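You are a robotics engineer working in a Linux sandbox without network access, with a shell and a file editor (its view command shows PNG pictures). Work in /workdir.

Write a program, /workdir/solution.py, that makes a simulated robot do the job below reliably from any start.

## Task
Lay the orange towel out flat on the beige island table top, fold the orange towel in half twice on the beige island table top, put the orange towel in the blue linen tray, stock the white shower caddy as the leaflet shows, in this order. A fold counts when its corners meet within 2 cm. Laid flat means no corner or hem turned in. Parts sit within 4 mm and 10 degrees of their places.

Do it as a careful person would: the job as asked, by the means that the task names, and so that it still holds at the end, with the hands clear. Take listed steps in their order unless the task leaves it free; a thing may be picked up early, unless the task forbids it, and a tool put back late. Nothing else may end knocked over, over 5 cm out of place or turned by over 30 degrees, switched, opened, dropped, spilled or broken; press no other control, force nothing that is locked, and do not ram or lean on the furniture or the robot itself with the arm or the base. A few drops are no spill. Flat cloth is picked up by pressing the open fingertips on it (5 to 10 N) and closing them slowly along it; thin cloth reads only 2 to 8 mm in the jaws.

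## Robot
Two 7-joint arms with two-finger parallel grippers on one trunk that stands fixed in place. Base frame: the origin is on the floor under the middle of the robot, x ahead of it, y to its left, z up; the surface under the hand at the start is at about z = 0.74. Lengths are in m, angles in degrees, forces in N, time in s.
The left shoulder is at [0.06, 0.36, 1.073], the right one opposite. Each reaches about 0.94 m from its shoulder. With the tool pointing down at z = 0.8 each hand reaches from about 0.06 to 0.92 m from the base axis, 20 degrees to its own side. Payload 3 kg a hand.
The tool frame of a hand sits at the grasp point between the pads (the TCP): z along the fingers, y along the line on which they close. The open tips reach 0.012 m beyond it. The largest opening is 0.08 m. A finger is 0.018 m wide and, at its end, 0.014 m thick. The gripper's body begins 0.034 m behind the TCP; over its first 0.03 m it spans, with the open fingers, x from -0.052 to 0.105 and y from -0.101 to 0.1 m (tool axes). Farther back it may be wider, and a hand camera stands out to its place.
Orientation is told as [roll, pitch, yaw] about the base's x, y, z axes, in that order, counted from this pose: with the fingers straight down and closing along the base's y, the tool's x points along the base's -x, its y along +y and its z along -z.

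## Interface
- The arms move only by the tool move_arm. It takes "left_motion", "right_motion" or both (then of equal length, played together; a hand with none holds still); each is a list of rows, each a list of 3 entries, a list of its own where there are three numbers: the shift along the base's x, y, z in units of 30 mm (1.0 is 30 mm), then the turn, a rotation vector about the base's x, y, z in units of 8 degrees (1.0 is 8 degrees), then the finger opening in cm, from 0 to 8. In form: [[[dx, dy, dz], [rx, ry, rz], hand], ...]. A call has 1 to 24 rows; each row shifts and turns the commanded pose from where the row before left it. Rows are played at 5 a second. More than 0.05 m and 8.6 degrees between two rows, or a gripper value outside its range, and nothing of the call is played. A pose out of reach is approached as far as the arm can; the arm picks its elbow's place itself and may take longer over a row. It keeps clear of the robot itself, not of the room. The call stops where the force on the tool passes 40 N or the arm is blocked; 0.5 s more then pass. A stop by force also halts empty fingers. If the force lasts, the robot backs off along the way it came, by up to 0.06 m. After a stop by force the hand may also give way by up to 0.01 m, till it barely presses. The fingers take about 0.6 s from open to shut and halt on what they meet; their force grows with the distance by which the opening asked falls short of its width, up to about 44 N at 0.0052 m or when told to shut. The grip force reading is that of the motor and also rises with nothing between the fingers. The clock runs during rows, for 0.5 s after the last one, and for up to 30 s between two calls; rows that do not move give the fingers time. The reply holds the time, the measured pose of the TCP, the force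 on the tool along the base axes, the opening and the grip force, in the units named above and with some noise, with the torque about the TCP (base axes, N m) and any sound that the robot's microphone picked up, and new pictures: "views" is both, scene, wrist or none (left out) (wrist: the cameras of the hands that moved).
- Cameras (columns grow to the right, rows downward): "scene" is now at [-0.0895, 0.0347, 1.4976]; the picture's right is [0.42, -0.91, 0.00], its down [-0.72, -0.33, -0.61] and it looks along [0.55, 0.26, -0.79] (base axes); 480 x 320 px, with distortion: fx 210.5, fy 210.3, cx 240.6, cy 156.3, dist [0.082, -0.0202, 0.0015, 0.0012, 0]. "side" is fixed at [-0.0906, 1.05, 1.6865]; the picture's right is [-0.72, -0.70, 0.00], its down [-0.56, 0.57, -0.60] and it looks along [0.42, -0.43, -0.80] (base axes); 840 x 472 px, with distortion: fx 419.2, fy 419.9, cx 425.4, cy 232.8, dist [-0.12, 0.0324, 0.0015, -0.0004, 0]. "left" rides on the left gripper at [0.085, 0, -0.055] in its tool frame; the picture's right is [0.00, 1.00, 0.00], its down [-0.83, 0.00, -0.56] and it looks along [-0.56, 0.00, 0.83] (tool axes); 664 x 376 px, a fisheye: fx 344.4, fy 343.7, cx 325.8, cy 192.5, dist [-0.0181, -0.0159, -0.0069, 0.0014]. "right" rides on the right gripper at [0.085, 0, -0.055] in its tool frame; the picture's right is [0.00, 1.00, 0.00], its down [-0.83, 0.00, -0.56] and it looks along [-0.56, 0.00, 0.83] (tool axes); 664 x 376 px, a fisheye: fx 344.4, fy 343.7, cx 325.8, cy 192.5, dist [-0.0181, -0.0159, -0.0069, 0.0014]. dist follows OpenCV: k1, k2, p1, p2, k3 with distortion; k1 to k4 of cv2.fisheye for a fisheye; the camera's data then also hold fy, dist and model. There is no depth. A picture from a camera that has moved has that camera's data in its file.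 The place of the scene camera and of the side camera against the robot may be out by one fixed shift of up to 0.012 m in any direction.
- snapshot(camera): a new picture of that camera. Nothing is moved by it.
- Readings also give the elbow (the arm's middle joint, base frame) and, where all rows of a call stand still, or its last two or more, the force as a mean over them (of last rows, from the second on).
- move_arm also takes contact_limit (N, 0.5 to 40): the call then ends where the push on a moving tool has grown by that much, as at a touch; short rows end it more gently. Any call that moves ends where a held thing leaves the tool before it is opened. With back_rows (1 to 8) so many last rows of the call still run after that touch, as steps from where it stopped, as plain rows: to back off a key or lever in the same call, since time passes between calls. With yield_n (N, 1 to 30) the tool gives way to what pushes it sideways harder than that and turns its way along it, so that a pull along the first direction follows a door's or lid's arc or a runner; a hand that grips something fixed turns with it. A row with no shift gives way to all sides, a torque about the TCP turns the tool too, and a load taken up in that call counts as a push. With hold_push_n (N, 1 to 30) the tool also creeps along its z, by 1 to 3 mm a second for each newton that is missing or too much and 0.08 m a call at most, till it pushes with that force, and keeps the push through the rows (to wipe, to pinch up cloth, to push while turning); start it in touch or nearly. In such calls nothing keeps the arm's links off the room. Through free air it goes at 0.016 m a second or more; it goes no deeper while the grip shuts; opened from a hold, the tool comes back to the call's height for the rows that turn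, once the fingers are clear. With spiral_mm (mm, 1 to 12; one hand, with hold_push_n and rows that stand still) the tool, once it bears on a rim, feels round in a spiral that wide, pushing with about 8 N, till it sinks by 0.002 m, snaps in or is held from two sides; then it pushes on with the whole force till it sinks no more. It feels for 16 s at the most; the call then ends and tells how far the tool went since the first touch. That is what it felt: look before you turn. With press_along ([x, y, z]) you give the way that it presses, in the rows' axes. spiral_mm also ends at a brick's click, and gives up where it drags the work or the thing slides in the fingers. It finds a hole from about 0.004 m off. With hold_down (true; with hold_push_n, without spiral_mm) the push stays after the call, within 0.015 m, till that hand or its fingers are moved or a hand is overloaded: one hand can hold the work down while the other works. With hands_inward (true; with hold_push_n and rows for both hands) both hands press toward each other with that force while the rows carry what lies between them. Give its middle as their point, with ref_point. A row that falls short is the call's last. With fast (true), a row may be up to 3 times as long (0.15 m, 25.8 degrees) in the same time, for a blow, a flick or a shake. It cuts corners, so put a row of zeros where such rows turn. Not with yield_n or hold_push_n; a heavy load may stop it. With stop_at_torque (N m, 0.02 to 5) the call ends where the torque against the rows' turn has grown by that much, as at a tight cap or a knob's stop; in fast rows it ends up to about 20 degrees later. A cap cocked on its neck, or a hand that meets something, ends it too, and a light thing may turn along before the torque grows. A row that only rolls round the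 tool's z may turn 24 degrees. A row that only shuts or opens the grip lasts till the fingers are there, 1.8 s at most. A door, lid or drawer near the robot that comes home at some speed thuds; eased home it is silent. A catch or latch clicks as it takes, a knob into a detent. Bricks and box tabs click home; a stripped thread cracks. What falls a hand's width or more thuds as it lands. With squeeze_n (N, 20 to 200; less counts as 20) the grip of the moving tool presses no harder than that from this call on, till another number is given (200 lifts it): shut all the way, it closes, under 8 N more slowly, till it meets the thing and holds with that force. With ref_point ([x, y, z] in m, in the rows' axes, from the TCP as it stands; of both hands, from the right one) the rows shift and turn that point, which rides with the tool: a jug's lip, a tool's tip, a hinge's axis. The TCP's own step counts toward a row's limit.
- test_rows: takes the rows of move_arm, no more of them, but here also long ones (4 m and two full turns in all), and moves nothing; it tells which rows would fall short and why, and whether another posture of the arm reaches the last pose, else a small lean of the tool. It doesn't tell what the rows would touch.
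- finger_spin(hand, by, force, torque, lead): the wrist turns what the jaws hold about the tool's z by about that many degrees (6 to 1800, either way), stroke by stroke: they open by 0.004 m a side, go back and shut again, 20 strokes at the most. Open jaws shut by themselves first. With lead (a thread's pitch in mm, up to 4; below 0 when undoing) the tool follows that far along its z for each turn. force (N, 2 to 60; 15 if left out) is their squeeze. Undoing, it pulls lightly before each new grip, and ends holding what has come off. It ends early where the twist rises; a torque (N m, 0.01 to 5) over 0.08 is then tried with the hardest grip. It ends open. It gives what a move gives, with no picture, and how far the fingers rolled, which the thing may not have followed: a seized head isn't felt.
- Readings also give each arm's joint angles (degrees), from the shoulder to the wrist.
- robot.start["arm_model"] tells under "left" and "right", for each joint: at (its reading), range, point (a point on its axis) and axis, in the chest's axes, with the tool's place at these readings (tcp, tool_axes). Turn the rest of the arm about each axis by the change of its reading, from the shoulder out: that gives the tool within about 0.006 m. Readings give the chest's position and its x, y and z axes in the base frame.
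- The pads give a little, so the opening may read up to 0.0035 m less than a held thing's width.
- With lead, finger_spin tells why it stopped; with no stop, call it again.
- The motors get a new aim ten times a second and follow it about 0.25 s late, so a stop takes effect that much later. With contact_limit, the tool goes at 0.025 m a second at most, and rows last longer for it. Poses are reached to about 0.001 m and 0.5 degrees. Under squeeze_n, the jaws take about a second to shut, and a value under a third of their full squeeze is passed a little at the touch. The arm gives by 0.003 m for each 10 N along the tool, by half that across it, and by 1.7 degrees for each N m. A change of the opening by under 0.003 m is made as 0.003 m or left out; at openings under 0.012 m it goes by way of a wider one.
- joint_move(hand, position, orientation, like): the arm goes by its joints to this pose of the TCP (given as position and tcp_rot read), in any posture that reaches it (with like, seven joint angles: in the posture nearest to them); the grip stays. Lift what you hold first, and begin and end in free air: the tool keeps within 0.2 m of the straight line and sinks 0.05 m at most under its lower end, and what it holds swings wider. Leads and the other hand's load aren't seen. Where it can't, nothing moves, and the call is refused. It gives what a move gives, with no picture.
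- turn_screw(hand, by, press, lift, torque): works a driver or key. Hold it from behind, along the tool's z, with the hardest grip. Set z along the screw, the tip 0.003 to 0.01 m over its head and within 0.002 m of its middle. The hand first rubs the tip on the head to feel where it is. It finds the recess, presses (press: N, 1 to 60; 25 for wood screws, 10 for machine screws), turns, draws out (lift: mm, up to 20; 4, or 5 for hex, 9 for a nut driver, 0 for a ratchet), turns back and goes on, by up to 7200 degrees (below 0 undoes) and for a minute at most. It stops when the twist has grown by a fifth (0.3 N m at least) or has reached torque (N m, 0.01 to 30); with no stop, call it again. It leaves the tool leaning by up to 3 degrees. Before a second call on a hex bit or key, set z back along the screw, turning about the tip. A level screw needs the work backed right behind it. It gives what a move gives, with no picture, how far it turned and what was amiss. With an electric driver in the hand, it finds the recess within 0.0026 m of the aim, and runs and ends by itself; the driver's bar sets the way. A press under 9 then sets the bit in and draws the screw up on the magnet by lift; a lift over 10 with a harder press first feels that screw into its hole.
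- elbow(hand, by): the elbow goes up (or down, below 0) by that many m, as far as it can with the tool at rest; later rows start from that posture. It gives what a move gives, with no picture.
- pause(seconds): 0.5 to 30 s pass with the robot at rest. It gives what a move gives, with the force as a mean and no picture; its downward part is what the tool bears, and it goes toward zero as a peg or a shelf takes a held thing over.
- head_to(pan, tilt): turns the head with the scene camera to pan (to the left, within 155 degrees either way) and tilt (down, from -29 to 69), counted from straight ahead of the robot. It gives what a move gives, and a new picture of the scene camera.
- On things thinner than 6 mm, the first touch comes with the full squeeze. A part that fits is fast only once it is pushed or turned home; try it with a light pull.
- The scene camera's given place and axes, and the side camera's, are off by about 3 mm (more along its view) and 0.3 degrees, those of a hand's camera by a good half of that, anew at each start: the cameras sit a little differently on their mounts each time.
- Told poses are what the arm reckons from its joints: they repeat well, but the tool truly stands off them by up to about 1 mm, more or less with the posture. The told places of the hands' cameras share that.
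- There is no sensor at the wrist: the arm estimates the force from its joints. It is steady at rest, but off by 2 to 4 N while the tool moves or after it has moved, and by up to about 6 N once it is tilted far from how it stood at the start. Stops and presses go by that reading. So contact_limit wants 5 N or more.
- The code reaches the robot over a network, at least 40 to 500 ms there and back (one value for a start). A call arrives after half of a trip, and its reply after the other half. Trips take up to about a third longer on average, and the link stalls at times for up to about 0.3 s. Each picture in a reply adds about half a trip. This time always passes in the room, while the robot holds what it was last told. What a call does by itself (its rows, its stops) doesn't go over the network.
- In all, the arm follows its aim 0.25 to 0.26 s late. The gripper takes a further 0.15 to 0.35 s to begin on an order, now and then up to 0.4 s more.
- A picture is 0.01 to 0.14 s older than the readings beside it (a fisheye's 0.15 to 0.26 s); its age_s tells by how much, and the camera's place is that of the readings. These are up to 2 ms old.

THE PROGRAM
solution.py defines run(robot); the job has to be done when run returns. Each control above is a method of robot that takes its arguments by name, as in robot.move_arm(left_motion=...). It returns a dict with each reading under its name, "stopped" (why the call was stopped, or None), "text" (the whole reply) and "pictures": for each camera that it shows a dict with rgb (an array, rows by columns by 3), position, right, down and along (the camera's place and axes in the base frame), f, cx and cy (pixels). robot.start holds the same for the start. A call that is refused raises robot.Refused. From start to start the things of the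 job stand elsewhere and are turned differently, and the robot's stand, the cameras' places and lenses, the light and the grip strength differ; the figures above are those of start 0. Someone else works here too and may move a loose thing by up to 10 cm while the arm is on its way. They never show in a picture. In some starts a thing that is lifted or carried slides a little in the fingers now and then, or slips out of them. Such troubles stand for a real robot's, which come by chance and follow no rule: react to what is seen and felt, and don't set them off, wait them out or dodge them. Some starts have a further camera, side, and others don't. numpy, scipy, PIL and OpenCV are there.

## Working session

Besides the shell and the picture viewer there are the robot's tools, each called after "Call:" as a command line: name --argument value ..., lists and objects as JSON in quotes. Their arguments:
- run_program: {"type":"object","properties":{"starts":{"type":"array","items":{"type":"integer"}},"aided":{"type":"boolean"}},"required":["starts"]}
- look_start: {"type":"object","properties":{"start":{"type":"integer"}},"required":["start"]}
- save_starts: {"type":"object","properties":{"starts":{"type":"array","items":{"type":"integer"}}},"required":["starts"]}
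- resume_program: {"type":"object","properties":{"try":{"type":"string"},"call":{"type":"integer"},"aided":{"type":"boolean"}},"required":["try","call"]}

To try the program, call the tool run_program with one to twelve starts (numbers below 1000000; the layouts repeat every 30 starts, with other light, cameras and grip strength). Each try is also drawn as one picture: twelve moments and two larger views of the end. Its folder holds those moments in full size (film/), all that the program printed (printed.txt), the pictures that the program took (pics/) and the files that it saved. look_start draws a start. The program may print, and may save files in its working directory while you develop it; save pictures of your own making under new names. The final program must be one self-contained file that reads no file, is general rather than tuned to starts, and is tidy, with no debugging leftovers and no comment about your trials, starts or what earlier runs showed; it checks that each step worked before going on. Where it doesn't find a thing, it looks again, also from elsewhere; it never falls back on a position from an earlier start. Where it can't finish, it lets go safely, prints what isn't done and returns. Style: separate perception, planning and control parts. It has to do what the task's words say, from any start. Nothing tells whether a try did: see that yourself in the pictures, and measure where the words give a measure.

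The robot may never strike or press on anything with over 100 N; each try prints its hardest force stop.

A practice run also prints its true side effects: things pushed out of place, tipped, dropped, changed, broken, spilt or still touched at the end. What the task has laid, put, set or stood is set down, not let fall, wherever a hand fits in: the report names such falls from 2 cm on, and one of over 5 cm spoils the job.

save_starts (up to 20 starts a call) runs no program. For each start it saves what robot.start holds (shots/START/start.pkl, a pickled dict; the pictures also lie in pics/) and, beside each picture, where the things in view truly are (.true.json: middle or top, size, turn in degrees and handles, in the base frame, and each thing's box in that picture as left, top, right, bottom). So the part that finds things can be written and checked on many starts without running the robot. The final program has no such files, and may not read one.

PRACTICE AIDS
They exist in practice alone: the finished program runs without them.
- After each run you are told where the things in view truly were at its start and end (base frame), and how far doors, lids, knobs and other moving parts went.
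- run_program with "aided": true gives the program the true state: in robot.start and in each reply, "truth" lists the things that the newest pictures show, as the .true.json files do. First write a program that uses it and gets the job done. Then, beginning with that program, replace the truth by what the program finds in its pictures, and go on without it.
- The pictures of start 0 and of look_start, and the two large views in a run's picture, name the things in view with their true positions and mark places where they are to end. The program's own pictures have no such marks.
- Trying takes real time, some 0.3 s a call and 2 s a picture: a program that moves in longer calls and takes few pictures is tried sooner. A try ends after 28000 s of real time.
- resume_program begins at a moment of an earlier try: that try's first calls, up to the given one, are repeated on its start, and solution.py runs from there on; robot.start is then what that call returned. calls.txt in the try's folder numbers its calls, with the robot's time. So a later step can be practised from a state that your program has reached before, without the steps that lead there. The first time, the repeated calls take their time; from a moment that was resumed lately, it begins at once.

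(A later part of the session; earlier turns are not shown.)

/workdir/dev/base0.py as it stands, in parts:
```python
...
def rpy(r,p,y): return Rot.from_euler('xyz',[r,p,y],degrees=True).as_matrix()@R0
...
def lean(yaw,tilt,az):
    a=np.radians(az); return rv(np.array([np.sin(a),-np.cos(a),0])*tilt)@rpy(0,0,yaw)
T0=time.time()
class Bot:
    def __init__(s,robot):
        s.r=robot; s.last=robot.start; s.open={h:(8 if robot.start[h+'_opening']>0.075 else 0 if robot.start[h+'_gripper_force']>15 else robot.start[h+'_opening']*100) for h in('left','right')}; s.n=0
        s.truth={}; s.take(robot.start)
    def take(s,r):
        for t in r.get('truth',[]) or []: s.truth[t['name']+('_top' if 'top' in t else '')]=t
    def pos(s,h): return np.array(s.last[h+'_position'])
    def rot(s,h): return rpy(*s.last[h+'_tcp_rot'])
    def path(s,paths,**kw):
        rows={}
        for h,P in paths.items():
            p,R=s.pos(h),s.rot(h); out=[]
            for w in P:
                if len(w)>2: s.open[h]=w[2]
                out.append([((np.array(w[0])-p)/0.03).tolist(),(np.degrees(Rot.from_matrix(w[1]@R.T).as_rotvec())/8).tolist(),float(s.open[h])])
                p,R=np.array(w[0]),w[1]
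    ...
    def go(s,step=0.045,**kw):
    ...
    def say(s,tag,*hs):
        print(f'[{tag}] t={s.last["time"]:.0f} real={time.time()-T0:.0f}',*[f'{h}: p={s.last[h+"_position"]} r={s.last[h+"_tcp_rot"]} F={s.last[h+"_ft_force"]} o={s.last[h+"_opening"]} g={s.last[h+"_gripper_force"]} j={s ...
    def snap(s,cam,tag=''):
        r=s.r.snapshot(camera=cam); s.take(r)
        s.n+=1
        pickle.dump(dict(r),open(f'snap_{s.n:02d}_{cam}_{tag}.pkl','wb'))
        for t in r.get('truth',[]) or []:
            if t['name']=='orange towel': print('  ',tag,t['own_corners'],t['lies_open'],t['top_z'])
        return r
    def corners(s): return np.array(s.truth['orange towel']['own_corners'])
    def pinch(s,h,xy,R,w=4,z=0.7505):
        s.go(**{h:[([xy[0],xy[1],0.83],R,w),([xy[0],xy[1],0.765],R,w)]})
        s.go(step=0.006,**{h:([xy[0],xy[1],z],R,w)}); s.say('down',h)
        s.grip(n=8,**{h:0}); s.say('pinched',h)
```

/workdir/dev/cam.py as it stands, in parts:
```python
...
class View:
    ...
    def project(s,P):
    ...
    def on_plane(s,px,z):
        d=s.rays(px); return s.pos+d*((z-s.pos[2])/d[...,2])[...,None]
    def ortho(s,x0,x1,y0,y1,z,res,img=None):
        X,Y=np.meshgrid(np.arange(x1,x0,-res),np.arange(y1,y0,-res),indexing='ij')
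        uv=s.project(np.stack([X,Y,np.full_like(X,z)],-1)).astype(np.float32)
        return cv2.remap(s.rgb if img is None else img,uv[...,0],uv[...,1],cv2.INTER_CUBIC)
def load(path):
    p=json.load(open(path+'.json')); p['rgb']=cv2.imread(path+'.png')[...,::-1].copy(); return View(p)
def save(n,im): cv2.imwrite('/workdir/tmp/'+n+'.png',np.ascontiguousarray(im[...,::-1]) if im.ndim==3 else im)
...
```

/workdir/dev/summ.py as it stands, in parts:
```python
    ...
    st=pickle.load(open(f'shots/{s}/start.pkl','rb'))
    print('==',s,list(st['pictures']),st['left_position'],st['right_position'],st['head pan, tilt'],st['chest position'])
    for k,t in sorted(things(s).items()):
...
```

Call:
run_program --starts '[0,1,6,9]' --aided true

```text
start 0: the program ran to its end; ended at 30 s after 10 calls; force stops 0; side effects: none; picture: runs/004_start0/film.png
truly, at the start (base frame, m): orange towel middle [0.525, 0.354, 0.763], its own corners [[0.516, 0.32, 0.742], [0.643, 0.255, 0.752], [0.636, 0.3, 0.773], [0.398, 0.368, 0.743]], 24% lying open; beige island table top top [0.674, 0.485, 0.74], turned -90.0 degrees; blue linen tray top [0.49, 0.015, 0.744], turned -90.0 degrees; green shampoo bottle middle [0.498, 0.566, 0.797], turned -45.0 degrees; blue shower gel bottle middle [0.416, 0.884, 0.757], turned -179.0 degrees; orange lotion bottle middle [0.384, 0.648, 0.797], turned -7.0 degrees; purple deodorant bottle middle [0.331, 0.735, 0.787], turned 111.0 degrees; pink soap bar middle [0.354, 0.837, 0.769], turned -70.0 degrees; yellow nail brush middle [0.326, 0.61, 0.773], turned -104.0 degrees; blue linen tray middle [0.49, 0.015, 0.757], turned -90.0 degrees; shower stock board middle [0.475, 0.685, 0.745], turned -90.0 degrees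; white shower caddy middle [0.561, 0.7, 0.767], turned -90.0 degrees
truly, at the end (base frame, m): orange towel middle [0.58, 0.343, 0.752], its own corners [[0.713, 0.267, 0.743], [0.728, 0.383, 0.743], [0.522, 0.295, 0.743], [0.339, 0.328, 0.746]], 46% lying open; beige island table top top [0.674, 0.485, 0.74], turned -90.0 degrees; blue linen tray top [0.49, 0.015, 0.744], turned -90.0 degrees; green shampoo bottle middle [0.498, 0.566, 0.797], turned -45.0 degrees; blue shower gel bottle middle [0.416, 0.884, 0.757], turned -179.0 degrees; orange lotion bottle middle [0.384, 0.648, 0.797], turned -7.0 degrees; purple deodorant bottle middle [0.331, 0.735, 0.787], turned 111.0 degrees; pink soap bar middle [0.354, 0.837, 0.769], turned -70.0 degrees; yellow nail brush middle [0.326, 0.61, 0.773], turned -104.0 degrees; blue linen tray middle [0.49, 0.015, 0.757], turned -90.0 degrees
short left 0.007 [0.4076 0.3753 0.7571] [-1.7, 18.3, -2.7, 161.9, -9.6, -0.7, 5.5]
[down] t=4 real=11 left: p=[0.4076, 0.3753, 0.7571] r=[0.8, -0.5, 0.2] F=[-0.1, -2.7, 16.3] o=0.0403 g=0.1 j=[-1.7, 18.3, -2.7, 161.9, -9.6, -0.7, 5.5]
[pinched] t=15 real=40 left: p=[0.4077, 0.3761, 0.7573] r=[0.1, -0.5, 0.3] F=[-0.1, 0.7, 20.3] o=0.0051 g=43.9 j=[-4.4, 18.2, -0.6, 161.8, -9.6, -0.6, 4.9]
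short left 0.006 [0.6184 0.33   1.2645] [-7.3, -18.9, 9.5, 122.7, 2.5, 41.6, 1.3]
[hang] t=19 real=54 left: p=[0.6184, 0.33, 1.2645] r=[-0.1, -34.4, 0.0] F=[1.7, -1.6, -0.9] o=0.0046 g=43.2 j=[-7.3, -18.9, 9.5, 122.7, 2.5, 41.6, 1.3] right: p=[0.42, 0.0, 1.0792] r=[-0.2, -29.8, 60.3] F=[0.2, 1.3, -1.4] o=0.0801 g=0.0 j=[51.9, -17.5, -7.1, 146.7, 14.2, 22.6, -27.5]
   hang [[0.612, 0.262, 0.847], [0.632, 0.363, 0.77], [0.623, 0.276, 1.054], [0.626, 0.323, 1.241]] 0.12 1.28
   hang [[0.654, 0.252, 0.848], [0.653, 0.384, 0.77], [0.635, 0.275, 1.053], [0.626, 0.323, 1.24]] 0.11 1.28
[laid] t=25 real=76 left: p=[0.3596, 0.3292, 0.7801] r=[0.0, 0.0, -0.1] F=[1.9, -0.1, 0.1] o=0.0046 g=43.9 j=[0.9, 9.5, -0.2, 170.4, -17.9, 0.1, 18.5]
   laid [[0.712, 0.265, 0.744], [0.728, 0.383, 0.743], [0.533, 0.291, 0.743], [0.354, 0.323, 0.756]] 0.41 0.788
   laid [[0.713, 0.267, 0.743], [0.728, 0.383, 0.743], [0.522, 0.295, 0.743], [0.339, 0.328, 0.746]] 0.46 0.779
[end] t=30 real=90 left: p=[0.5003, 0.3311, 1.0492] r=[-0.3, 25.1, -0.2] F=[0.7, 1.1, 0.1] o=0.0799 g=0.0 j=[-16.2, -1.5, 19.2, 120.9, 1.9, 85.7, 2.1]

start 1: the program ran to its end; ended at 25 s after 10 calls; force stops 0; side effects: none; picture: runs/004_start1/film.png
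truly, at the start (base frame, m): orange towel middle [0.525, 0.354, 0.763], its own corners [[0.516, 0.32, 0.742], [0.643, 0.255, 0.752], [0.636, 0.3, 0.773], [0.398, 0.368, 0.743]], 24% lying open; beige island table top top [0.674, 0.485, 0.74], turned -90.0 degrees; blue linen tray top [0.49, 0.015, 0.744], turned -90.0 degrees; green shampoo bottle middle [0.423, 0.556, 0.797], turned -176.0 degrees; blue shower gel bottle middle [0.476, 0.881, 0.758], turned -2.0 degrees; orange lotion bottle middle [0.394, 0.755, 0.797], turned 113.0 degrees; purple deodorant bottle middle [0.337, 0.517, 0.755], turned 0.0 degrees; pink soap bar middle [0.42, 0.616, 0.773], turned -14.0 degrees; yellow nail brush middle [0.327, 0.707, 0.773], turned -178.0 degrees; blue linen tray middle [0.49, 0.015, 0.757], turned -90.0 degrees
truly, at the end (base frame, m): orange towel middle [0.561, 0.329, 0.753], its own corners [[0.735, 0.285, 0.765], [0.626, 0.301, 0.743], [0.594, 0.316, 0.764], [0.356, 0.297, 0.752]], 36% lying open; beige island table top top [0.674, 0.485, 0.74], turned -90.0 degrees; blue linen tray top [0.49, 0.015, 0.744], turned -90.0 degrees; green shampoo bottle middle [0.423, 0.556, 0.797], turned -176.0 degrees; blue shower gel bottle middle [0.476, 0.881, 0.758], turned -2.0 degrees; orange lotion bottle middle [0.394, 0.755, 0.797], turned 113.0 degrees; purple deodorant bottle middle [0.337, 0.517, 0.755], turned 0.0 degrees; pink soap bar middle [0.42, 0.616, 0.773], turned -14.0 degrees; yellow nail brush middle [0.327, 0.707, 0.773], turned -178.0 degrees; blue linen tray middle [0.49, 0.015, 0.757], turned -90.0 degrees
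short left 0.007 [0.4064 0.3758 0.757 ] [7.8, 19.0, -1.7, 160.6, 34.0, -0.6, -57.6]
[down] t=4 real=8 left: p=[0.4064, 0.3758, 0.757] r=[1.2, -0.5, -29.8] F=[-3.3, -1.5, 20.9] o=0.0398 g=0.1 j=[7.8, 19.0, -1.7, 160.6, 34.0, -0.6, -57.6]
[pinched] t=12 real=35 left: p=[0.4082, 0.3769, 0.7575] r=[1.0, -1.0, -29.7] F=[1.1, 4.8, 21.0] o=0.0061 g=13.7 j=[5.9, 18.9, -0.3, 160.4, 34.3, -0.7, -58.3]
short left 0.008 [0.6172 0.3289 1.2627] [25.1, -20.0, -19.1, 122.7, -12.6, 42.5, 11.2]
[hang] t=16 real=49 left: p=[0.6172, 0.3289, 1.2627] r=[-0.5, -34.2, -0.5] F=[0.9, -0.7, -1.3] o=0.0045 g=42.0 j=[25.1, -20.0, -19.1, 122.7, -12.6, 42.5, 11.2] right: p=[0.4206, 0.0007, 1.0794] r=[-0.4, -30.0, 60.4] F=[2.2, 0.2, 1.0] o=0.08 g=0.0 j=[52.3, -17.5, -7.6, 146.7, 13.9, 22.2, -27.3]
   hang [[0.67, 0.277, 0.835], [0.587, 0.394, 0.766], [0.698, 0.303, 1.047], [0.625, 0.318, 1.235]] 0.12 1.274
   hang [[0.669, 0.282, 0.835], [0.571, 0.343, 0.763], [0.698, 0.31, 1.045], [0.625, 0.318, 1.236]] 0.12 1.274
[laid] t=21 real=69 left: p=[0.3595, 0.3303, 0.7799] r=[0.1, 0.2, -0.1] F=[0.9, -0.7, 0.0] o=0.0045 g=41.3 j=[15.4, 9.7, -2.4, 169.8, 25.8, 0.8, -12.8]
   laid [[0.735, 0.285, 0.766], [0.627, 0.301, 0.743], [0.594, 0.315, 0.767], [0.355, 0.319, 0.762]] 0.34 0.783
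   laid [[0.735, 0.285, 0.765], [0.626, 0.301, 0.743], [0.594, 0.316, 0.764], [0.356, 0.297, 0.752]] 0.36 0.777
[end] t=25 real=80 left: p=[0.5007, 0.3299, 1.0506] r=[-0.4, 24.9, 0.0] F=[-0.6, 0.7, -0.4] o=0.08 g=0.0 j=[23.7, -1.8, -20.4, 120.9, 1.3, 85.6, 3.1]

start 6: the program ran to its end; ended at 27 s after 10 calls; force stops 0; side effects: none; picture: runs/004_start6/film.png
truly, at the start (base frame, m): orange towel middle [0.525, 0.354, 0.763], its own corners [[0.516, 0.32, 0.742], [0.643, 0.255, 0.752], [0.636, 0.3, 0.773], [0.398, 0.368, 0.743]], 24% lying open; beige island table top top [0.674, 0.485, 0.74], turned -90.0 degrees; blue linen tray top [0.49, 0.015, 0.744], turned -90.0 degrees; green shampoo bottle middle [0.443, 0.562, 0.797], turned -111.0 degrees; blue shower gel bottle middle [0.462, 0.744, 0.797], turned 25.0 degrees; orange lotion bottle middle [0.477, 0.682, 0.797], turned -159.0 degrees; purple deodorant bottle middle [0.385, 0.606, 0.787], turned 9.0 degrees; pink soap bar middle [0.336, 0.734, 0.773], turned 149.0 degrees; yellow nail brush middle [0.449, 0.622, 0.773], turned 12.0 degrees; blue linen tray middle [0.49, 0.015, 0.757], turned -90.0 degrees; shower stock board middle [0.475, 0.685, 0.745], turned -90.0 degrees; white shower caddy middle [0.561, 0.7, 0.767], turned -90.0 degrees
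truly, at the end (base frame, m): orange towel middle [0.566, 0.323, 0.754], its own corners [[0.458, 0.319, 0.743], [0.326, 0.357, 0.772], [0.731, 0.428, 0.746], [0.582, 0.29, 0.743]], 37% lying open; beige island table top top [0.674, 0.485, 0.74], turned -90.0 degrees; blue linen tray top [0.49, 0.015, 0.744], turned -90.0 degrees; green shampoo bottle middle [0.443, 0.562, 0.797], turned -111.0 degrees; blue shower gel bottle middle [0.462, 0.744, 0.797], turned 25.0 degrees; orange lotion bottle middle [0.477, 0.682, 0.797], turned -159.0 degrees; purple deodorant bottle middle [0.385, 0.606, 0.787], turned 9.0 degrees; pink soap bar middle [0.336, 0.734, 0.773], turned 149.0 degrees; yellow nail brush middle [0.449, 0.622, 0.773], turned 12.0 degrees; blue linen tray middle [0.49, 0.015, 0.757], turned -90.0 degrees
[down] t=4 real=8 left: p=[0.6319, 0.2664, 0.7552] r=[0.2, -0.2, 45.3] F=[-2.7, -1.8, 10.4] o=0.0403 g=0.9 j=[-6.4, 38.3, 14.3, 117.6, -20.7, 26.5, 68.9]
[pinched] t=14 real=33 left: p=[0.6331, 0.2669, 0.7553] r=[-0.1, -0.1, 44.9] F=[-0.1, -1.2, 11.5] o=0.0036 g=9.3 j=[-6.7, 38.4, 14.5, 117.5, -20.4, 26.3, 68.2]
short left 0.005 [0.6183 0.3304 1.2651] [-13.5, -19.5, 15.0, 123.0, 5.1, 41.1, -0.1]
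[hang] t=17 real=46 left: p=[0.6183, 0.3304, 1.2651] r=[0.1, -34.9, 0.4] F=[-3.0, -2.2, -1.9] o=0.0036 g=9.2 j=[-13.5, -19.5, 15.0, 123.0, 5.1, 41.1, -0.1] right: p=[0.4206, -0.0003, 1.0795] r=[-0.2, -29.9, 60.1] F=[1.4, 0.0, -0.2] o=0.0799 g=0.1 j=[52.2, -17.6, -7.5, 146.7, 14.1, 22.3, -27.3]
   hang [[0.584, 0.336, 0.983], [0.611, 0.33, 1.274], [0.593, 0.374, 0.836], [0.628, 0.303, 0.743]] 0.12 1.274
   hang [[0.587, 0.316, 0.984], [0.611, 0.33, 1.274], [0.587, 0.36, 0.834], [0.629, 0.299, 0.743]] 0.12 1.274
[laid] t=23 real=65 left: p=[0.3599, 0.3301, 0.7798] r=[-0.1, 0.1, 0.2] F=[0.7, -0.6, 0.7] o=0.0036 g=8.8 j=[-2.5, 9.7, 1.5, 170.0, -23.6, 0.5, 22.7]
   laid [[0.467, 0.303, 0.743], [0.36, 0.33, 0.791], [0.733, 0.427, 0.746], [0.592, 0.289, 0.743]] 0.36 0.791
   laid [[0.458, 0.319, 0.743], [0.326, 0.357, 0.772], [0.731, 0.428, 0.746], [0.582, 0.29, 0.743]] 0.37 0.784
[end] t=27 real=78 left: p=[0.5, 0.3306, 1.0508] r=[0.0, 24.9, -0.2] F=[-0.6, -1.0, 0.9] o=0.0799 g=0.1 j=[-19.4, -1.8, 22.5, 121.0, 1.9, 85.6, 2.1]

start 9: the program ran to its end; ended at 30 s after 10 calls; force stops 0; side effects: none; picture: runs/004_start9/film.png
truly, at the start (base frame, m): orange towel middle [0.525, 0.354, 0.763], its own corners [[0.516, 0.32, 0.742], [0.643, 0.255, 0.752], [0.636, 0.3, 0.773], [0.398, 0.368, 0.743]], 24% lying open; beige island table top top [0.674, 0.485, 0.74], turned -90.0 degrees; blue linen tray top [0.49, 0.015, 0.744], turned -90.0 degrees; green shampoo bottle middle [0.402, 0.56, 0.797], turned -127.0 degrees; blue shower gel bottle middle [0.458, 0.748, 0.797], turned -146.0 degrees; orange lotion bottle middle [0.524, 0.557, 0.797], turned 98.0 degrees; purple deodorant bottle middle [0.43, 0.685, 0.787], turned 18.0 degrees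; pink soap bar middle [0.367, 0.8, 0.773], turned -93.0 degrees; yellow nail brush middle [0.379, 0.633, 0.773], turned -162.0 degrees; blue linen tray middle [0.49, 0.015, 0.757], turned -90.0 degrees; shower stock board middle [0.475, 0.685, 0.745], turned -90.0 degrees; white shower caddy middle [0.561, 0.7, 0.767], turned -90.0 degrees
truly, at the end (base frame, m): orange towel middle [0.588, 0.322, 0.759], its own corners [[0.603, 0.321, 0.756], [0.366, 0.327, 0.764], [0.735, 0.346, 0.743], [0.53, 0.314, 0.743]], 31% lying open; beige island table top top [0.674, 0.485, 0.74], turned -90.0 degrees; blue linen tray top [0.49, 0.015, 0.744], turned -90.0 degrees; green shampoo bottle middle [0.402, 0.56, 0.797], turned -127.0 degrees; blue shower gel bottle middle [0.458, 0.748, 0.797], turned -146.0 degrees; orange lotion bottle middle [0.524, 0.557, 0.797], turned 98.0 degrees; purple deodorant bottle middle [0.43, 0.685, 0.787], turned 18.0 degrees; pink soap bar middle [0.367, 0.8, 0.773], turned -93.0 degrees; yellow nail brush middle [0.379, 0.633, 0.773], turned -162.0 degrees; blue linen tray middle [0.49, 0.015, 0.757], turned -90.0 degrees
short left 0.005 [0.6319 0.2671 0.7555] [0.7, 37.3, 7.7, 118.1, -11.4, 25.4, -27.9]
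[down] t=4 real=8 left: p=[0.6319, 0.2671, 0.7555] r=[0.2, 0.2, -45.1] F=[-0.8, 1.0, 9.8] o=0.0399 g=0.1 j=[0.7, 37.3, 7.7, 118.1, -11.4, 25.4, -27.9]
[pinched] t=14 real=31 left: p=[0.6328, 0.2672, 0.7556] r=[0.0, -0.1, -45.2] F=[-0.6, 0.9, 9.1] o=0.0053 g=8.0 j=[0.4, 37.3, 7.9, 118.0, -11.3, 25.3, -28.2]
short left 0.005 [0.6182 0.3305 1.2649] [-13.7, -19.5, 15.0, 122.9, 6.0, 41.3, -1.2]
[hang] t=18 real=44 left: p=[0.6182, 0.3305, 1.2649] r=[-0.2, -34.8, 0.0] F=[0.5, -1.4, 0.4] o=0.0018 g=36.7 j=[-13.7, -19.5, 15.0, 122.9, 6.0, 41.3, -1.2] right: p=[0.4197, -0.0005, 1.0798] r=[-0.3, -29.8, 60.4] F=[0.0, -1.3, -2.4] o=0.0801 g=0.1 j=[52.4, -17.7, -7.7, 146.7, 13.9, 22.5, -27.3]
   hang [[0.638, 0.333, 0.985], [0.632, 0.331, 1.271], [0.664, 0.323, 0.803], [0.539, 0.308, 0.745]] 0.14 1.271
   hang [[0.639, 0.352, 0.981], [0.632, 0.331, 1.27], [0.725, 0.353, 0.812], [0.539, 0.308, 0.746]] 0.13 1.27
[laid] t=24 real=66 left: p=[0.3601, 0.3302, 0.7804] r=[0.4, 0.4, 0.3] F=[0.9, -1.0, 0.7] o=0.0018 g=37.3 j=[-7.9, 9.9, 4.2, 168.9, -34.5, 1.9, 30.9]
   laid [[0.603, 0.321, 0.756], [0.373, 0.33, 0.778], [0.735, 0.346, 0.743], [0.53, 0.314, 0.743]] 0.31 0.82
   laid [[0.603, 0.321, 0.756], [0.366, 0.327, 0.764], [0.735, 0.346, 0.743], [0.53, 0.314, 0.743]] 0.31 0.819
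[end] t=29 real=79 left: p=[0.4997, 0.3304, 1.05] r=[-0.1, 24.4, -0.3] F=[-1.5, 0.6, -0.9] o=0.0798 g=0.1 j=[-23.7, -2.4, 26.6, 121.6, 2.2, 84.9, 1.8]
```

```bash
cd /workdir; ls runs; tail -n 20 runs/*[4-7]_start*/printed.txt
```

```text
003_start0
004_start0
004_start1
004_start6
004_start9
==> runs/004_start0/printed.txt <==
short left 0.007 [0.4076 0.3753 0.7571] [-1.7, 18.3, -2.7, 161.9, -9.6, -0.7, 5.5]
[down] t=4 real=11 left: p=[0.4076, 0.3753, 0.7571] r=[0.8, -0.5, 0.2] F=[-0.1, -2.7, 16.3] o=0.0403 g=0.1 j=[-1.7, 18.3, -2.7, 161.9, -9.6, -0.7, 5.5]
[pinched] t=15 real=40 left: p=[0.4077, 0.3761, 0.7573] r=[0.1, -0.5, 0.3] F=[-0.1, 0.7, 20.3] o=0.0051 g=43.9 j=[-4.4, 18.2, -0.6, 161.8, -9.6, -0.6, 4.9]
short left 0.006 [0.6184 0.33   1.2645] [-7.3, -18.9, 9.5, 122.7, 2.5, 41.6, 1.3]
[hang] t=19 real=54 left: p=[0.6184, 0.33, 1.2645] r=[-0.1, -34.4, 0.0] F=[1.7, -1.6, -0.9] o=0.0046 g=43.2 j=[-7.3, -18.9, 9.5, 122.7, 2.5, 41.6, 1.3] right: p=[0.42, 0.0, 1.0792] r=[-0.2, -29.8, 60.3] F=[0.2, 1.3, -1.4] o=0.0801 g=0.0 j=[51.9, -17.5, -7.1, 146.7, 14.2, 22.6, -27.5]
   hang [[0.612, 0.262, 0.847], [0.632, 0.363, 0.77], [0.623, 0.276, 1.054], [0.626, 0.323, 1.241]] 0.12 1.28
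   hang [[0.654, 0.252, 0.848], [0.653, 0.384, 0.77], [0.635, 0.275, 1.053], [0.626, 0.323, 1.24]] 0.11 1.28
[laid] t=25 real=76 left: p=[0.3596, 0.3292, 0.7801] r=[0.0, 0.0, -0.1] F=[1.9, -0.1, 0.1] o=0.0046 g=43.9 j=[0.9, 9.5, -0.2, 170.4, -17.9, 0.1, 18.5]
   laid [[0.712, 0.265, 0.744], [0.728, 0.383, 0.743], [0.533, 0.291, 0.743], [0.354, 0.323, 0.756]] 0.41 0.788
   laid [[0.713, 0.267, 0.743], [0.728, 0.383, 0.743], [0.522, 0.295, 0.743], [0.339, 0.328, 0.746]] 0.46 0.779
[end] t=30 real=90 left: p=[0.5003, 0.3311, 1.0492] r=[-0.3, 25.1, -0.2] F=[0.7, 1.1, 0.1] o=0.0799 g=0.0 j=[-16.2, -1.5, 19.2, 120.9, 1.9, 85.7, 2.1]

==> runs/004_start1/printed.txt <==
short left 0.007 [0.4064 0.3758 0.757 ] [7.8, 19.0, -1.7, 160.6, 34.0, -0.6, -57.6]
[down] t=4 real=8 left: p=[0.4064, 0.3758, 0.757] r=[1.2, -0.5, -29.8] F=[-3.3, -1.5, 20.9] o=0.0398 g=0.1 j=[7.8, 19.0, -1.7, 160.6, 34.0, -0.6, -57.6]
[pinched] t=12 real=35 left: p=[0.4082, 0.3769, 0.7575] r=[1.0, -1.0, -29.7] F=[1.1, 4.8, 21.0] o=0.0061 g=13.7 j=[5.9, 18.9, -0.3, 160.4, 34.3, -0.7, -58.3]
short left 0.008 [0.6172 0.3289 1.2627] [25.1, -20.0, -19.1, 122.7, -12.6, 42.5, 11.2]
[hang] t=16 real=49 left: p=[0.6172, 0.3289, 1.2627] r=[-0.5, -34.2, -0.5] F=[0.9, -0.7, -1.3] o=0.0045 g=42.0 j=[25.1, -20.0, -19.1, 122.7, -12.6, 42.5, 11.2] right: p=[0.4206, 0.0007, 1.0794] r=[-0.4, -30.0, 60.4] F=[2.2, 0.2, 1.0] o=0.08 g=0.0 j=[52.3, -17.5, -7.6, 146.7, 13.9, 22.2, -27.3]
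   hang [[0.67, 0.277, 0.835], [0.587, 0.394, 0.766], [0.698, 0.303, 1.047], [0.625, 0.318, 1.235]] 0.12 1.274
   hang [[0.669, 0.282, 0.835], [0.571, 0.343, 0.763], [0.698, 0.31, 1.045], [0.625, 0.318, 1.236]] 0.12 1.274
[laid] t=21 real=69 left: p=[0.3595, 0.3303, 0.7799] r=[0.1, 0.2, -0.1] F=[0.9, -0.7, 0.0] o=0.0045 g=41.3 j=[15.4, 9.7, -2.4, 169.8, 25.8, 0.8, -12.8]
   laid [[0.735, 0.285, 0.766], [0.627, 0.301, 0.743], [0.594, 0.315, 0.767], [0.355, 0.319, 0.762]] 0.34 0.783
   laid [[0.735, 0.285, 0.765], [0.626, 0.301, 0.743], [0.594, 0.316, 0.764], [0.356, 0.297, 0.752]] 0.36 0.777
[end] t=25 real=80 left: p=[0.5007, 0.3299, 1.0506] r=[-0.4, 24.9, 0.0] F=[-0.6, 0.7, -0.4] o=0.08 g=0.0 j=[23.7, -1.8, -20.4, 120.9, 1.3, 85.6, 3.1]

==> runs/004_start6/printed.txt <==
[down] t=4 real=8 left: p=[0.6319, 0.2664, 0.7552] r=[0.2, -0.2, 45.3] F=[-2.7, -1.8, 10.4] o=0.0403 g=0.9 j=[-6.4, 38.3, 14.3, 117.6, -20.7, 26.5, 68.9]
[pinched] t=14 real=33 left: p=[0.6331, 0.2669, 0.7553] r=[-0.1, -0.1, 44.9] F=[-0.1, -1.2, 11.5] o=0.0036 g=9.3 j=[-6.7, 38.4, 14.5, 117.5, -20.4, 26.3, 68.2]
short left 0.005 [0.6183 0.3304 1.2651] [-13.5, -19.5, 15.0, 123.0, 5.1, 41.1, -0.1]
[hang] t=17 real=46 left: p=[0.6183, 0.3304, 1.2651] r=[0.1, -34.9, 0.4] F=[-3.0, -2.2, -1.9] o=0.0036 g=9.2 j=[-13.5, -19.5, 15.0, 123.0, 5.1, 41.1, -0.1] right: p=[0.4206, -0.0003, 1.0795] r=[-0.2, -29.9, 60.1] F=[1.4, 0.0, -0.2] o=0.0799 g=0.1 j=[52.2, -17.6, -7.5, 146.7, 14.1, 22.3, -27.3]
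   hang [[0.584, 0.336, 0.983], [0.611, 0.33, 1.274], [0.593, 0.374, 0.836], [0.628, 0.303, 0.743]] 0.12 1.274
   hang [[0.587, 0.316, 0.984], [0.611, 0.33, 1.274], [0.587, 0.36, 0.834], [0.629, 0.299, 0.743]] 0.12 1.274
[laid] t=23 real=65 left: p=[0.3599, 0.3301, 0.7798] r=[-0.1, 0.1, 0.2] F=[0.7, -0.6, 0.7] o=0.0036 g=8.8 j=[-2.5, 9.7, 1.5, 170.0, -23.6, 0.5, 22.7]
   laid [[0.467, 0.303, 0.743], [0.36, 0.33, 0.791], [0.733, 0.427, 0.746], [0.592, 0.289, 0.743]] 0.36 0.791
   laid [[0.458, 0.319, 0.743], [0.326, 0.357, 0.772], [0.731, 0.428, 0.746], [0.582, 0.29, 0.743]] 0.37 0.784
[end] t=27 real=78 left: p=[0.5, 0.3306, 1.0508] r=[0.0, 24.9, -0.2] F=[-0.6, -1.0, 0.9] o=0.0799 g=0.1 j=[-19.4, -1.8, 22.5, 121.0, 1.9, 85.6, 2.1]

==> runs/004_start9/printed.txt <==
short left 0.005 [0.6319 0.2671 0.7555] [0.7, 37.3, 7.7, 118.1, -11.4, 25.4, -27.9]
[down] t=4 real=8 left: p=[0.6319, 0.2671, 0.7555] r=[0.2, 0.2, -45.1] F=[-0.8, 1.0, 9.8] o=0.0399 g=0.1 j=[0.7, 37.3, 7.7, 118.1, -11.4, 25.4, -27.9]
[pinched] t=14 real=31 left: p=[0.6328, 0.2672, 0.7556] r=[0.0, -0.1, -45.2] F=[-0.6, 0.9, 9.1] o=0.0053 g=8.0 j=[0.4, 37.3, 7.9, 118.0, -11.3, 25.3, -28.2]
short left 0.005 [0.6182 0.3305 1.2649] [-13.7, -19.5, 15.0, 122.9, 6.0, 41.3, -1.2]
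[hang] t=18 real=44 left: p=[0.6182, 0.3305, 1.2649] r=[-0.2, -34.8, 0.0] F=[0.5, -1.4, 0.4] o=0.0018 g=36.7 j=[-13.7, -19.5, 15.0, 122.9, 6.0, 41.3, -1.2] right: p=[0.4197, -0.0005, 1.0798] r=[-0.3, -29.8, 60.4] F=[0.0, -1.3, -2.4] o=0.0801 g=0.1 j=[52.4, -17.7, -7.7, 146.7, 13.9, 22.5, -27.3]
   hang [[0.638, 0.333, 0.985], [0.632, 0.331, 1.271], [0.664, 0.323, 0.803], [0.539, 0.308, 0.745]] 0.14 1.271
   hang [[0.639, 0.352, 0.981], [0.632, 0.331, 1.27], [0.725, 0.353, 0.812], [0.539, 0.308, 0.746]] 0.13 1.27
[laid] t=24 real=66 left: p=[0.3601, 0.3302, 0.7804] r=[0.4, 0.4, 0.3] F=[0.9, -1.0, 0.7] o=0.0018 g=37.3 j=[-7.9, 9.9, 4.2, 168.9, -34.5, 1.9, 30.9]
   laid [[0.603, 0.321, 0.756], [0.373, 0.33, 0.778], [0.735, 0.346, 0.743], [0.53, 0.314, 0.743]] 0.31 0.82
   laid [[0.603, 0.321, 0.756], [0.366, 0.327, 0.764], [0.735, 0.346, 0.743], [0.53, 0.314, 0.743]] 0.31 0.819
[end] t=29 real=79 left: p=[0.4997, 0.3304, 1.05] r=[-0.1, 24.4, -0.3] F=[-1.5, 0.6, -0.9] o=0.0798 g=0.1 j=[-23.7, -2.4, 26.6, 121.6, 2.2, 84.9, 1.8]
```

```bash
cd /workdir; cat > dev/sheet.py <<'E'
import sys,glob,pickle,numpy as np,cv2
sys.path.insert(0,'/workdir/dev')
from cam import *
def snap(f):
    r=pickle.load(open(f,'rb')); v=View(next(iter(r['pictures'].values()))); T=[t for t in r.get('truth',[]) or [] if t['name']=='orange towel']
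    return v,(np.array(T[0]['own_corners']) if T else None)
def marked(f,scale=1):
    v,c=snap(f); im=cv2.resize(v.rgb,None,fx=scale,fy=scale,interpolation=cv2.INTER_CUBIC)
    if c is not None:
        for i,p in enumerate(v.project(c)*scale): cv2.circle(im,tuple(int(a) for a in p),6,(0,0,255),1); cv2.putText(im,str(i),(int(p[0])+6,int(p[1])),0,0.4,(0,0,255))
    return im
def top(f,x0=0.25,x1=0.85,y0=0.1,y1=0.58,res=0.0012,z=0.745):
    v,c=snap(f); im=v.ortho(x0,x1,y0,y1,z,res)
    if c is not None:
        for i,q in enumerate(v.on_plane(v.project(c),z)):
            p=(int((y1-q[1])/res),int((x1-q[0])/res)); cv2.circle(im,p,8,(0,0,255),1); cv2.putText(im,str(i),(p[0]+8,p[1]),0,0.4,(0,0,255))
    return im
def tile(ims,n):
    h=max(i.shape[0] for i in ims); w=max(i.shape[1] for i in ims)
    ims=[np.pad(i,((0,h-i.shape[0]),(0,w-i.shape[1]),(0,0))) for i in ims]
    while len(ims)%n: ims.append(ims[0]*0)
    return np.vstack([np.hstack(ims[i:i+n]) for i in range(0,len(ims),n)])
E
python3 - <<'E'
import sys; sys.path.insert(0,'/workdir/dev')
from sheet import *
ims=[]
for s in (0,1,6,9): ims.append(top(f'runs/004_start{s}/snap_04_left_laid.pkl'))
for s in (0,1,6,9): ims.append(marked(f'runs/004_start{s}/snap_01_right_hang.pkl')[:,200:600][::-1,::-1])
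save('a',tile(ims,4))
E
```

```text
(no output)
```

View /workdir/tmp/a.png

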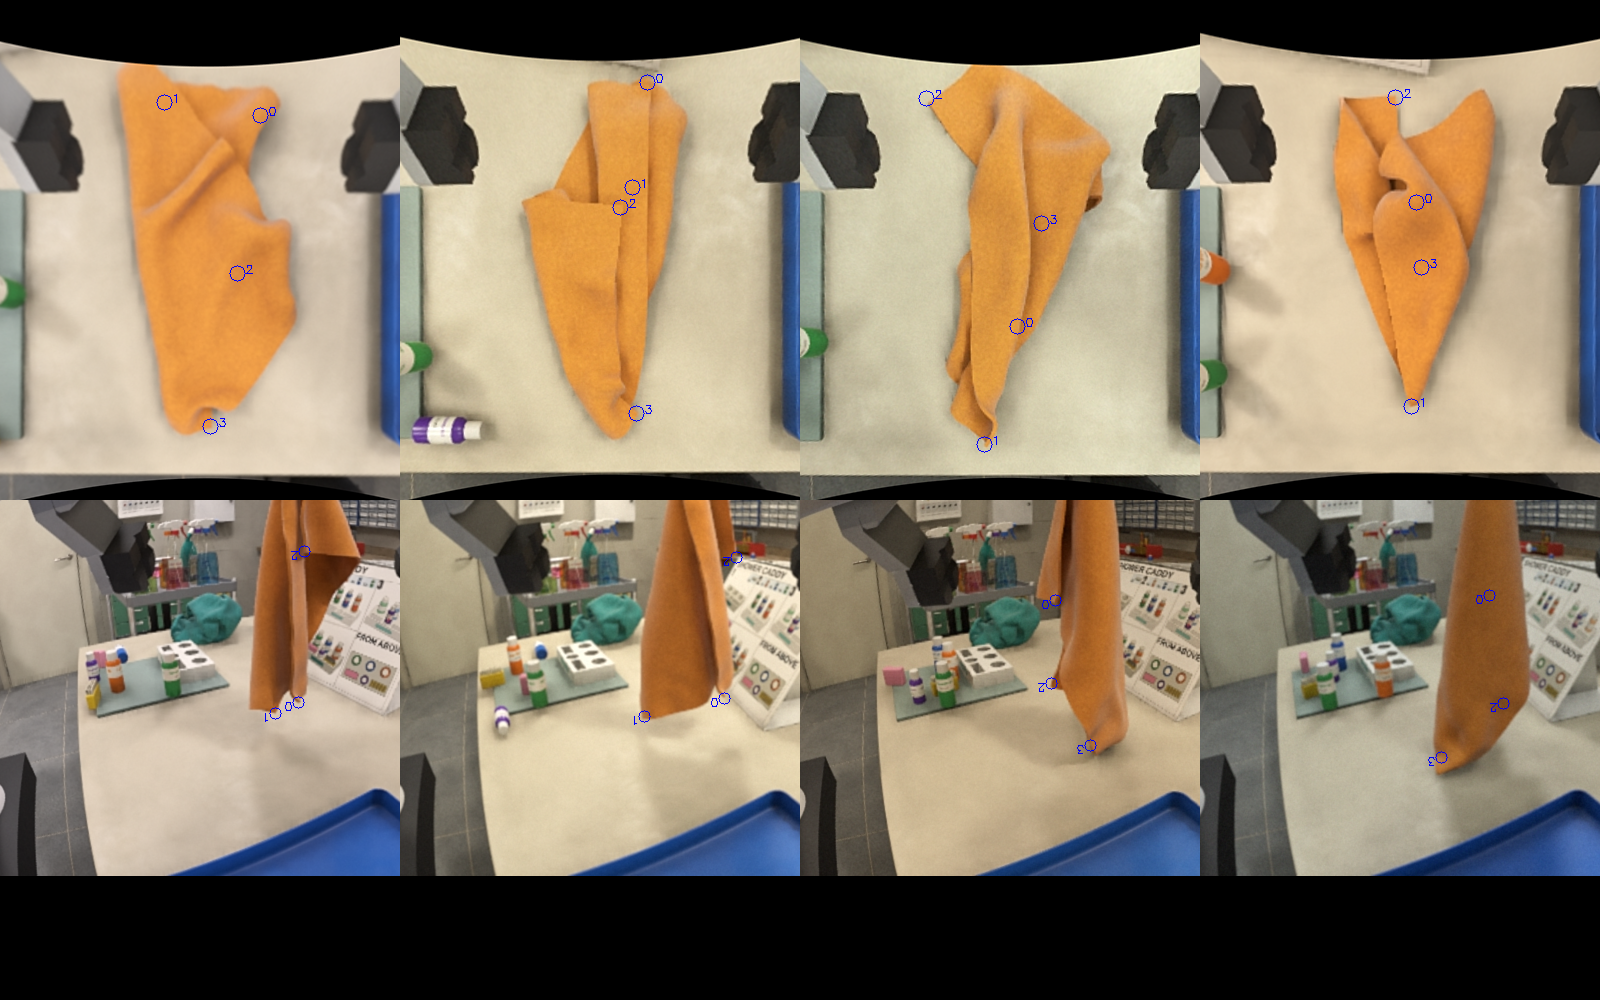

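```bash
cd /workdir; python3 - <<'E'
s=open('dev/base0.py').read()
s=s.replace("T0=time.time()\n","""T0=time.time()
_log=open('log.txt','w')
def print(*a): _log.write(' '.join(str(x) for x in a)+'\\n'); _log.flush()
SH={'left':np.array([0.06,0.36,1.073]),'right':np.array([0.06,-0.36,1.073])}
def span(h,p,R):
    z=R[:,2]; d=SH[h]-(np.array(p)-0.207*z); a=d@z; r=np.linalg.norm(d-a*z)
    return np.hypot(a,r-0.088)
def carry(h,p,yaw,t0=0,lim=0.675):
    az=np.degrees(np.arctan2(p[1]-SH[h][1],p[0]-SH[h][0])); best=None
    for t in np.arange(t0,90,1.):
        R=lean(yaw,t,az); sp=span(h,p,R)
        if best is None or sp<best[0]: best=(sp,R)
        if sp<lim: break
    return (np.array(p,float),best[1])
""")
s=s[:s.index("    def pinch(")]
s+='''    def pinch(s,tg,w=3.5,z=0.752,mode=0):
        s.go(**{h:[([*xy[:2],0.82],R,w),([*xy[:2],0.765],R,w)] for h,(xy,R) in tg.items()})
        P={h:[(np.array([*xy[:2],zz]),R,w) for zz in (0.759,0.755,z,z)] for h,(xy,R) in tg.items()}
        if mode==0:
            for h in P: P[h]+=[(P[h][-1][0],P[h][-1][1],o) for o in (0,0)]
        if mode==1:
            for h in P: P[h]+=[(P[h][-1][0],P[h][-1][1],o) for o in (w*0.6,0,0)]
        s.path(P); s.say('pinched',*tg)
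'''
open('dev/base0.py','w').write(s)
E
cat > dev/e3.py <<'E'
def run(robot):
    b=Bot(robot)
    var={0.3981:0,0.313:1,0.3829:2,0.4272:3}[robot.start['left_position'][0]]
    mode=var%2
    c=b.corners()
    D=rpy(0,0,0)
    L,Rr='left','right'
    b.pinch({L:(c[1][:2]+[-0.016,0.016],rpy(0,0,45))},mode=mode)
    W=([0.42,-0.05,0.98],rpy(0,-25,70))
    b.go(left=[([0.55,0.30,0.95],rpy(0,0,20)),carry(L,[0.45,0.2,1.33],0,20)],right=[([0.42,-0.05,1.05],rpy(0,0,30)),W])
    b.say('hang',L,Rr)
    b.snap('right','hang')
    ln=b.pos(L)[2]-b.corners()[:,2].min(); k=b.corners()[:,2].argmin(); print('len',ln)
    z=0.74+ln
    b.go(left=[carry(L,[0.45,0.18,z+0.01],0,20),carry(L,[0.45,0.42,z-0.17],0,10)],step=0.03)
    b.go(right=([0.45,0.15,0.90],rpy(0,10,90)))
    b.snap('right','tail')
    c=b.corners(); d=b.truth['orange towel']['centre'][:2]-c[k][:2]; d/=np.linalg.norm(d); print(d)
    b.pinch({Rr:(c[k][:2]+0.024*d,rpy(0,0,np.degrees(np.arctan2(d[1],d[0]))))},mode=mode)
    b.go(left=[carry(L,[0.45,0.46,1.12],0,10),carry(L,[0.48,0.50,1.08],-20,10)],right=[carry(Rr,[0.45,0.18,0.9],80),carry(Rr,[0.48,0.04,1.08],60,10)])
    b.go(left=carry(L,[0.48,0.56,1.08],-20,10),right=carry(Rr,[0.48,0.0,1.08],60,10),contact_limit=5)
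    b.say('taut',L,Rr); b.snap('side','taut'); b.snap('scene','taut')
    dist=np.linalg.norm(b.pos(L)-b.pos(Rr))-0.004; print('dist',dist)
    def two(x,z,y=0.28): return carry(L,[x,y+dist/2,z],-20,10),carry(Rr,[x,y-dist/2,z],60,10)
    P=[two(0.64,1.03),two(0.62,0.99),two(0.42,0.87)]
    b.go(left=[p[0] for p in P],right=[p[1] for p in P],step=0.03)
    b.snap('side','flaps')
    b.go(left=[carry(L,[0.40,0.47,0.80],-20),([0.40,0.47,0.80],rpy(0,0,-20),6),([0.40,0.47,0.9],rpy(0,0,-20),8),([0.55,0.28,1.0],rpy(0,20,0))])
    b.snap('left','flaps')
    c=b.corners(); k2=k^1; print(k,k2)
    e1=c[k][:2]-c[k2][:2]; e2=c[3-k2][:2]-c[k2][:2]; d=np.array([-1,0.2]); d/=np.linalg.norm(d)
    b.pinch({L:(c[k2][:2]+0.024*d,rpy(0,0,np.degrees(np.arctan2(-d[1],-d[0]))))},mode=mode)
    b.go(left=[carry(L,[0.56,0.25,0.9],0),carry(L,[0.52,0.40,1.22],0,20)],right=[carry(Rr,[0.42,0.03,0.95],60,10),carry(Rr,[0.52,0.16,1.22],60,20)])
    b.go(left=carry(L,[0.52,0.45,1.22],0,20),right=carry(Rr,[0.52,0.13,1.22],60,20),contact_limit=5)
    b.say('taut',L,Rr); b.snap('side','taut2'); b.snap('scene','taut2')
    dist=np.linalg.norm(b.pos(L)-b.pos(Rr))-0.004; print('dist',dist)
    def two(x,z,t=0,y=0.30): return carry(L,[x,y+dist/2,z],-20,t,0.70),carry(Rr,[x,y-dist/2,z],45,t,0.70)
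    P=[two(0.55,1.21,60),two(0.76,1.20,60),two(0.70,1.11,50),two(0.55,0.95,30),two(0.38,0.785,0),two(0.32,0.758,0)]
    b.go(left=[p[0] for p in P],right=[p[1] for p in P],step=0.045)
    b.say('laid',L,Rr); b.snap('side','laid')
    P=[[(b.pos(h),None,3),(b.pos(h)+[-0.01,0,0.02],None,4),(b.pos(h)+[0,0,0.1],None,8)] for h in (L,Rr)]
    b.go(left=P[0]+[([0.52,0.30,1.1],rpy(0,25,0))],right=P[1]+[([0.4,-0.05,1.0],rpy(0,0,45))])
    b.snap('left','laid')
    b.say('end',L)
E
cat dev/base0.py dev/e3.py > solution.py
```

```text
(no output)
```

Call:
run_program --starts '[0,1]' --aided true

```text
start 0: the program ran to its end; ended at 72 s after 28 calls; force stops 2, the hardest at 41 N; side effects: none; picture: runs/005_start0/film.png
truly, at the start (base frame, m): orange towel middle [0.525, 0.354, 0.763], its own corners [[0.516, 0.32, 0.742], [0.643, 0.255, 0.752], [0.636, 0.3, 0.773], [0.398, 0.368, 0.743]], 24% lying open; beige island table top top [0.674, 0.485, 0.74], turned -90.0 degrees; blue linen tray top [0.49, 0.015, 0.744], turned -90.0 degrees; green shampoo bottle middle [0.498, 0.566, 0.797], turned -45.0 degrees; blue shower gel bottle middle [0.416, 0.884, 0.757], turned -179.0 degrees; orange lotion bottle middle [0.384, 0.648, 0.797], turned -7.0 degrees; purple deodorant bottle middle [0.331, 0.735, 0.787], turned 111.0 degrees; pink soap bar middle [0.354, 0.837, 0.769], turned -70.0 degrees; yellow nail brush middle [0.326, 0.61, 0.773], turned -104.0 degrees; blue linen tray middle [0.49, 0.015, 0.757], turned -90.0 degrees; shower stock board middle [0.475, 0.685, 0.745], turned -90.0 degrees; white shower caddy middle [0.561, 0.7, 0.767], turned -90.0 degrees
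truly, at the end (base frame, m): orange towel middle [0.412, 0.462, 0.757], its own corners [[0.413, 0.395, 0.743], [0.281, 0.512, 0.707], [0.62, 0.395, 0.761], [0.59, 0.438, 0.748]], 26% lying open; beige island table top top [0.674, 0.485, 0.74], turned -90.0 degrees; blue linen tray top [0.496, 0.003, 0.744], turned -87.0 degrees; green shampoo bottle middle [0.505, 0.564, 0.767], turned -62.0 degrees; blue shower gel bottle middle [0.416, 0.884, 0.757], turned -179.0 degrees; orange lotion bottle middle [0.384, 0.648, 0.797], turned -7.0 degrees; purple deodorant bottle middle [0.331, 0.735, 0.787], turned 111.0 degrees; pink soap bar middle [0.354, 0.837, 0.769], turned -70.0 degrees; yellow nail brush middle [0.326, 0.61, 0.773], turned -104.0 degrees; blue linen tray middle [0.496, 0.003, 0.757], turned -87.0 degrees

start 1: the program ran to its end; ended at 69 s after 28 calls; force stops 1, the hardest at 40 N; side effects: none; picture: runs/005_start1/film.png
truly, at the start (base frame, m): orange towel middle [0.525, 0.354, 0.763], its own corners [[0.516, 0.32, 0.742], [0.643, 0.255, 0.752], [0.636, 0.3, 0.773], [0.398, 0.368, 0.743]], 24% lying open; beige island table top top [0.674, 0.485, 0.74], turned -90.0 degrees; blue linen tray top [0.49, 0.015, 0.744], turned -90.0 degrees; green shampoo bottle middle [0.423, 0.556, 0.797], turned -176.0 degrees; blue shower gel bottle middle [0.476, 0.881, 0.758], turned -2.0 degrees; orange lotion bottle middle [0.394, 0.755, 0.797], turned 113.0 degrees; purple deodorant bottle middle [0.337, 0.517, 0.755], turned 0.0 degrees; pink soap bar middle [0.42, 0.616, 0.773], turned -14.0 degrees; yellow nail brush middle [0.327, 0.707, 0.773], turned -178.0 degrees; blue linen tray middle [0.49, 0.015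, 0.757], turned -90.0 degrees
truly, at the end (base frame, m): orange towel middle [0.542, 0.453, 0.761], its own corners [[0.572, 0.48, 0.764], [0.619, 0.453, 0.744], [0.621, 0.368, 0.743], [0.47, 0.432, 0.743]], 27% lying open; beige island table top top [0.674, 0.485, 0.74], turned -90.0 degrees; blue linen tray top [0.501, 0.001, 0.744], turned -89.0 degrees; green shampoo bottle middle [0.406, 0.501, 0.757], turned 175.0 degrees; blue shower gel bottle middle [0.476, 0.881, 0.758], turned -2.0 degrees; orange lotion bottle middle [0.394, 0.755, 0.797], turned 113.0 degrees; purple deodorant bottle middle [0.337, 0.517, 0.755], turned 0.0 degrees; pink soap bar middle [0.42, 0.616, 0.773], turned -14.0 degrees; yellow nail brush middle [0.327, 0.707, 0.773], turned -178.0 degrees; blue linen tray middle [0.501, 0.001, 0.757], turned -89.0 degrees
```

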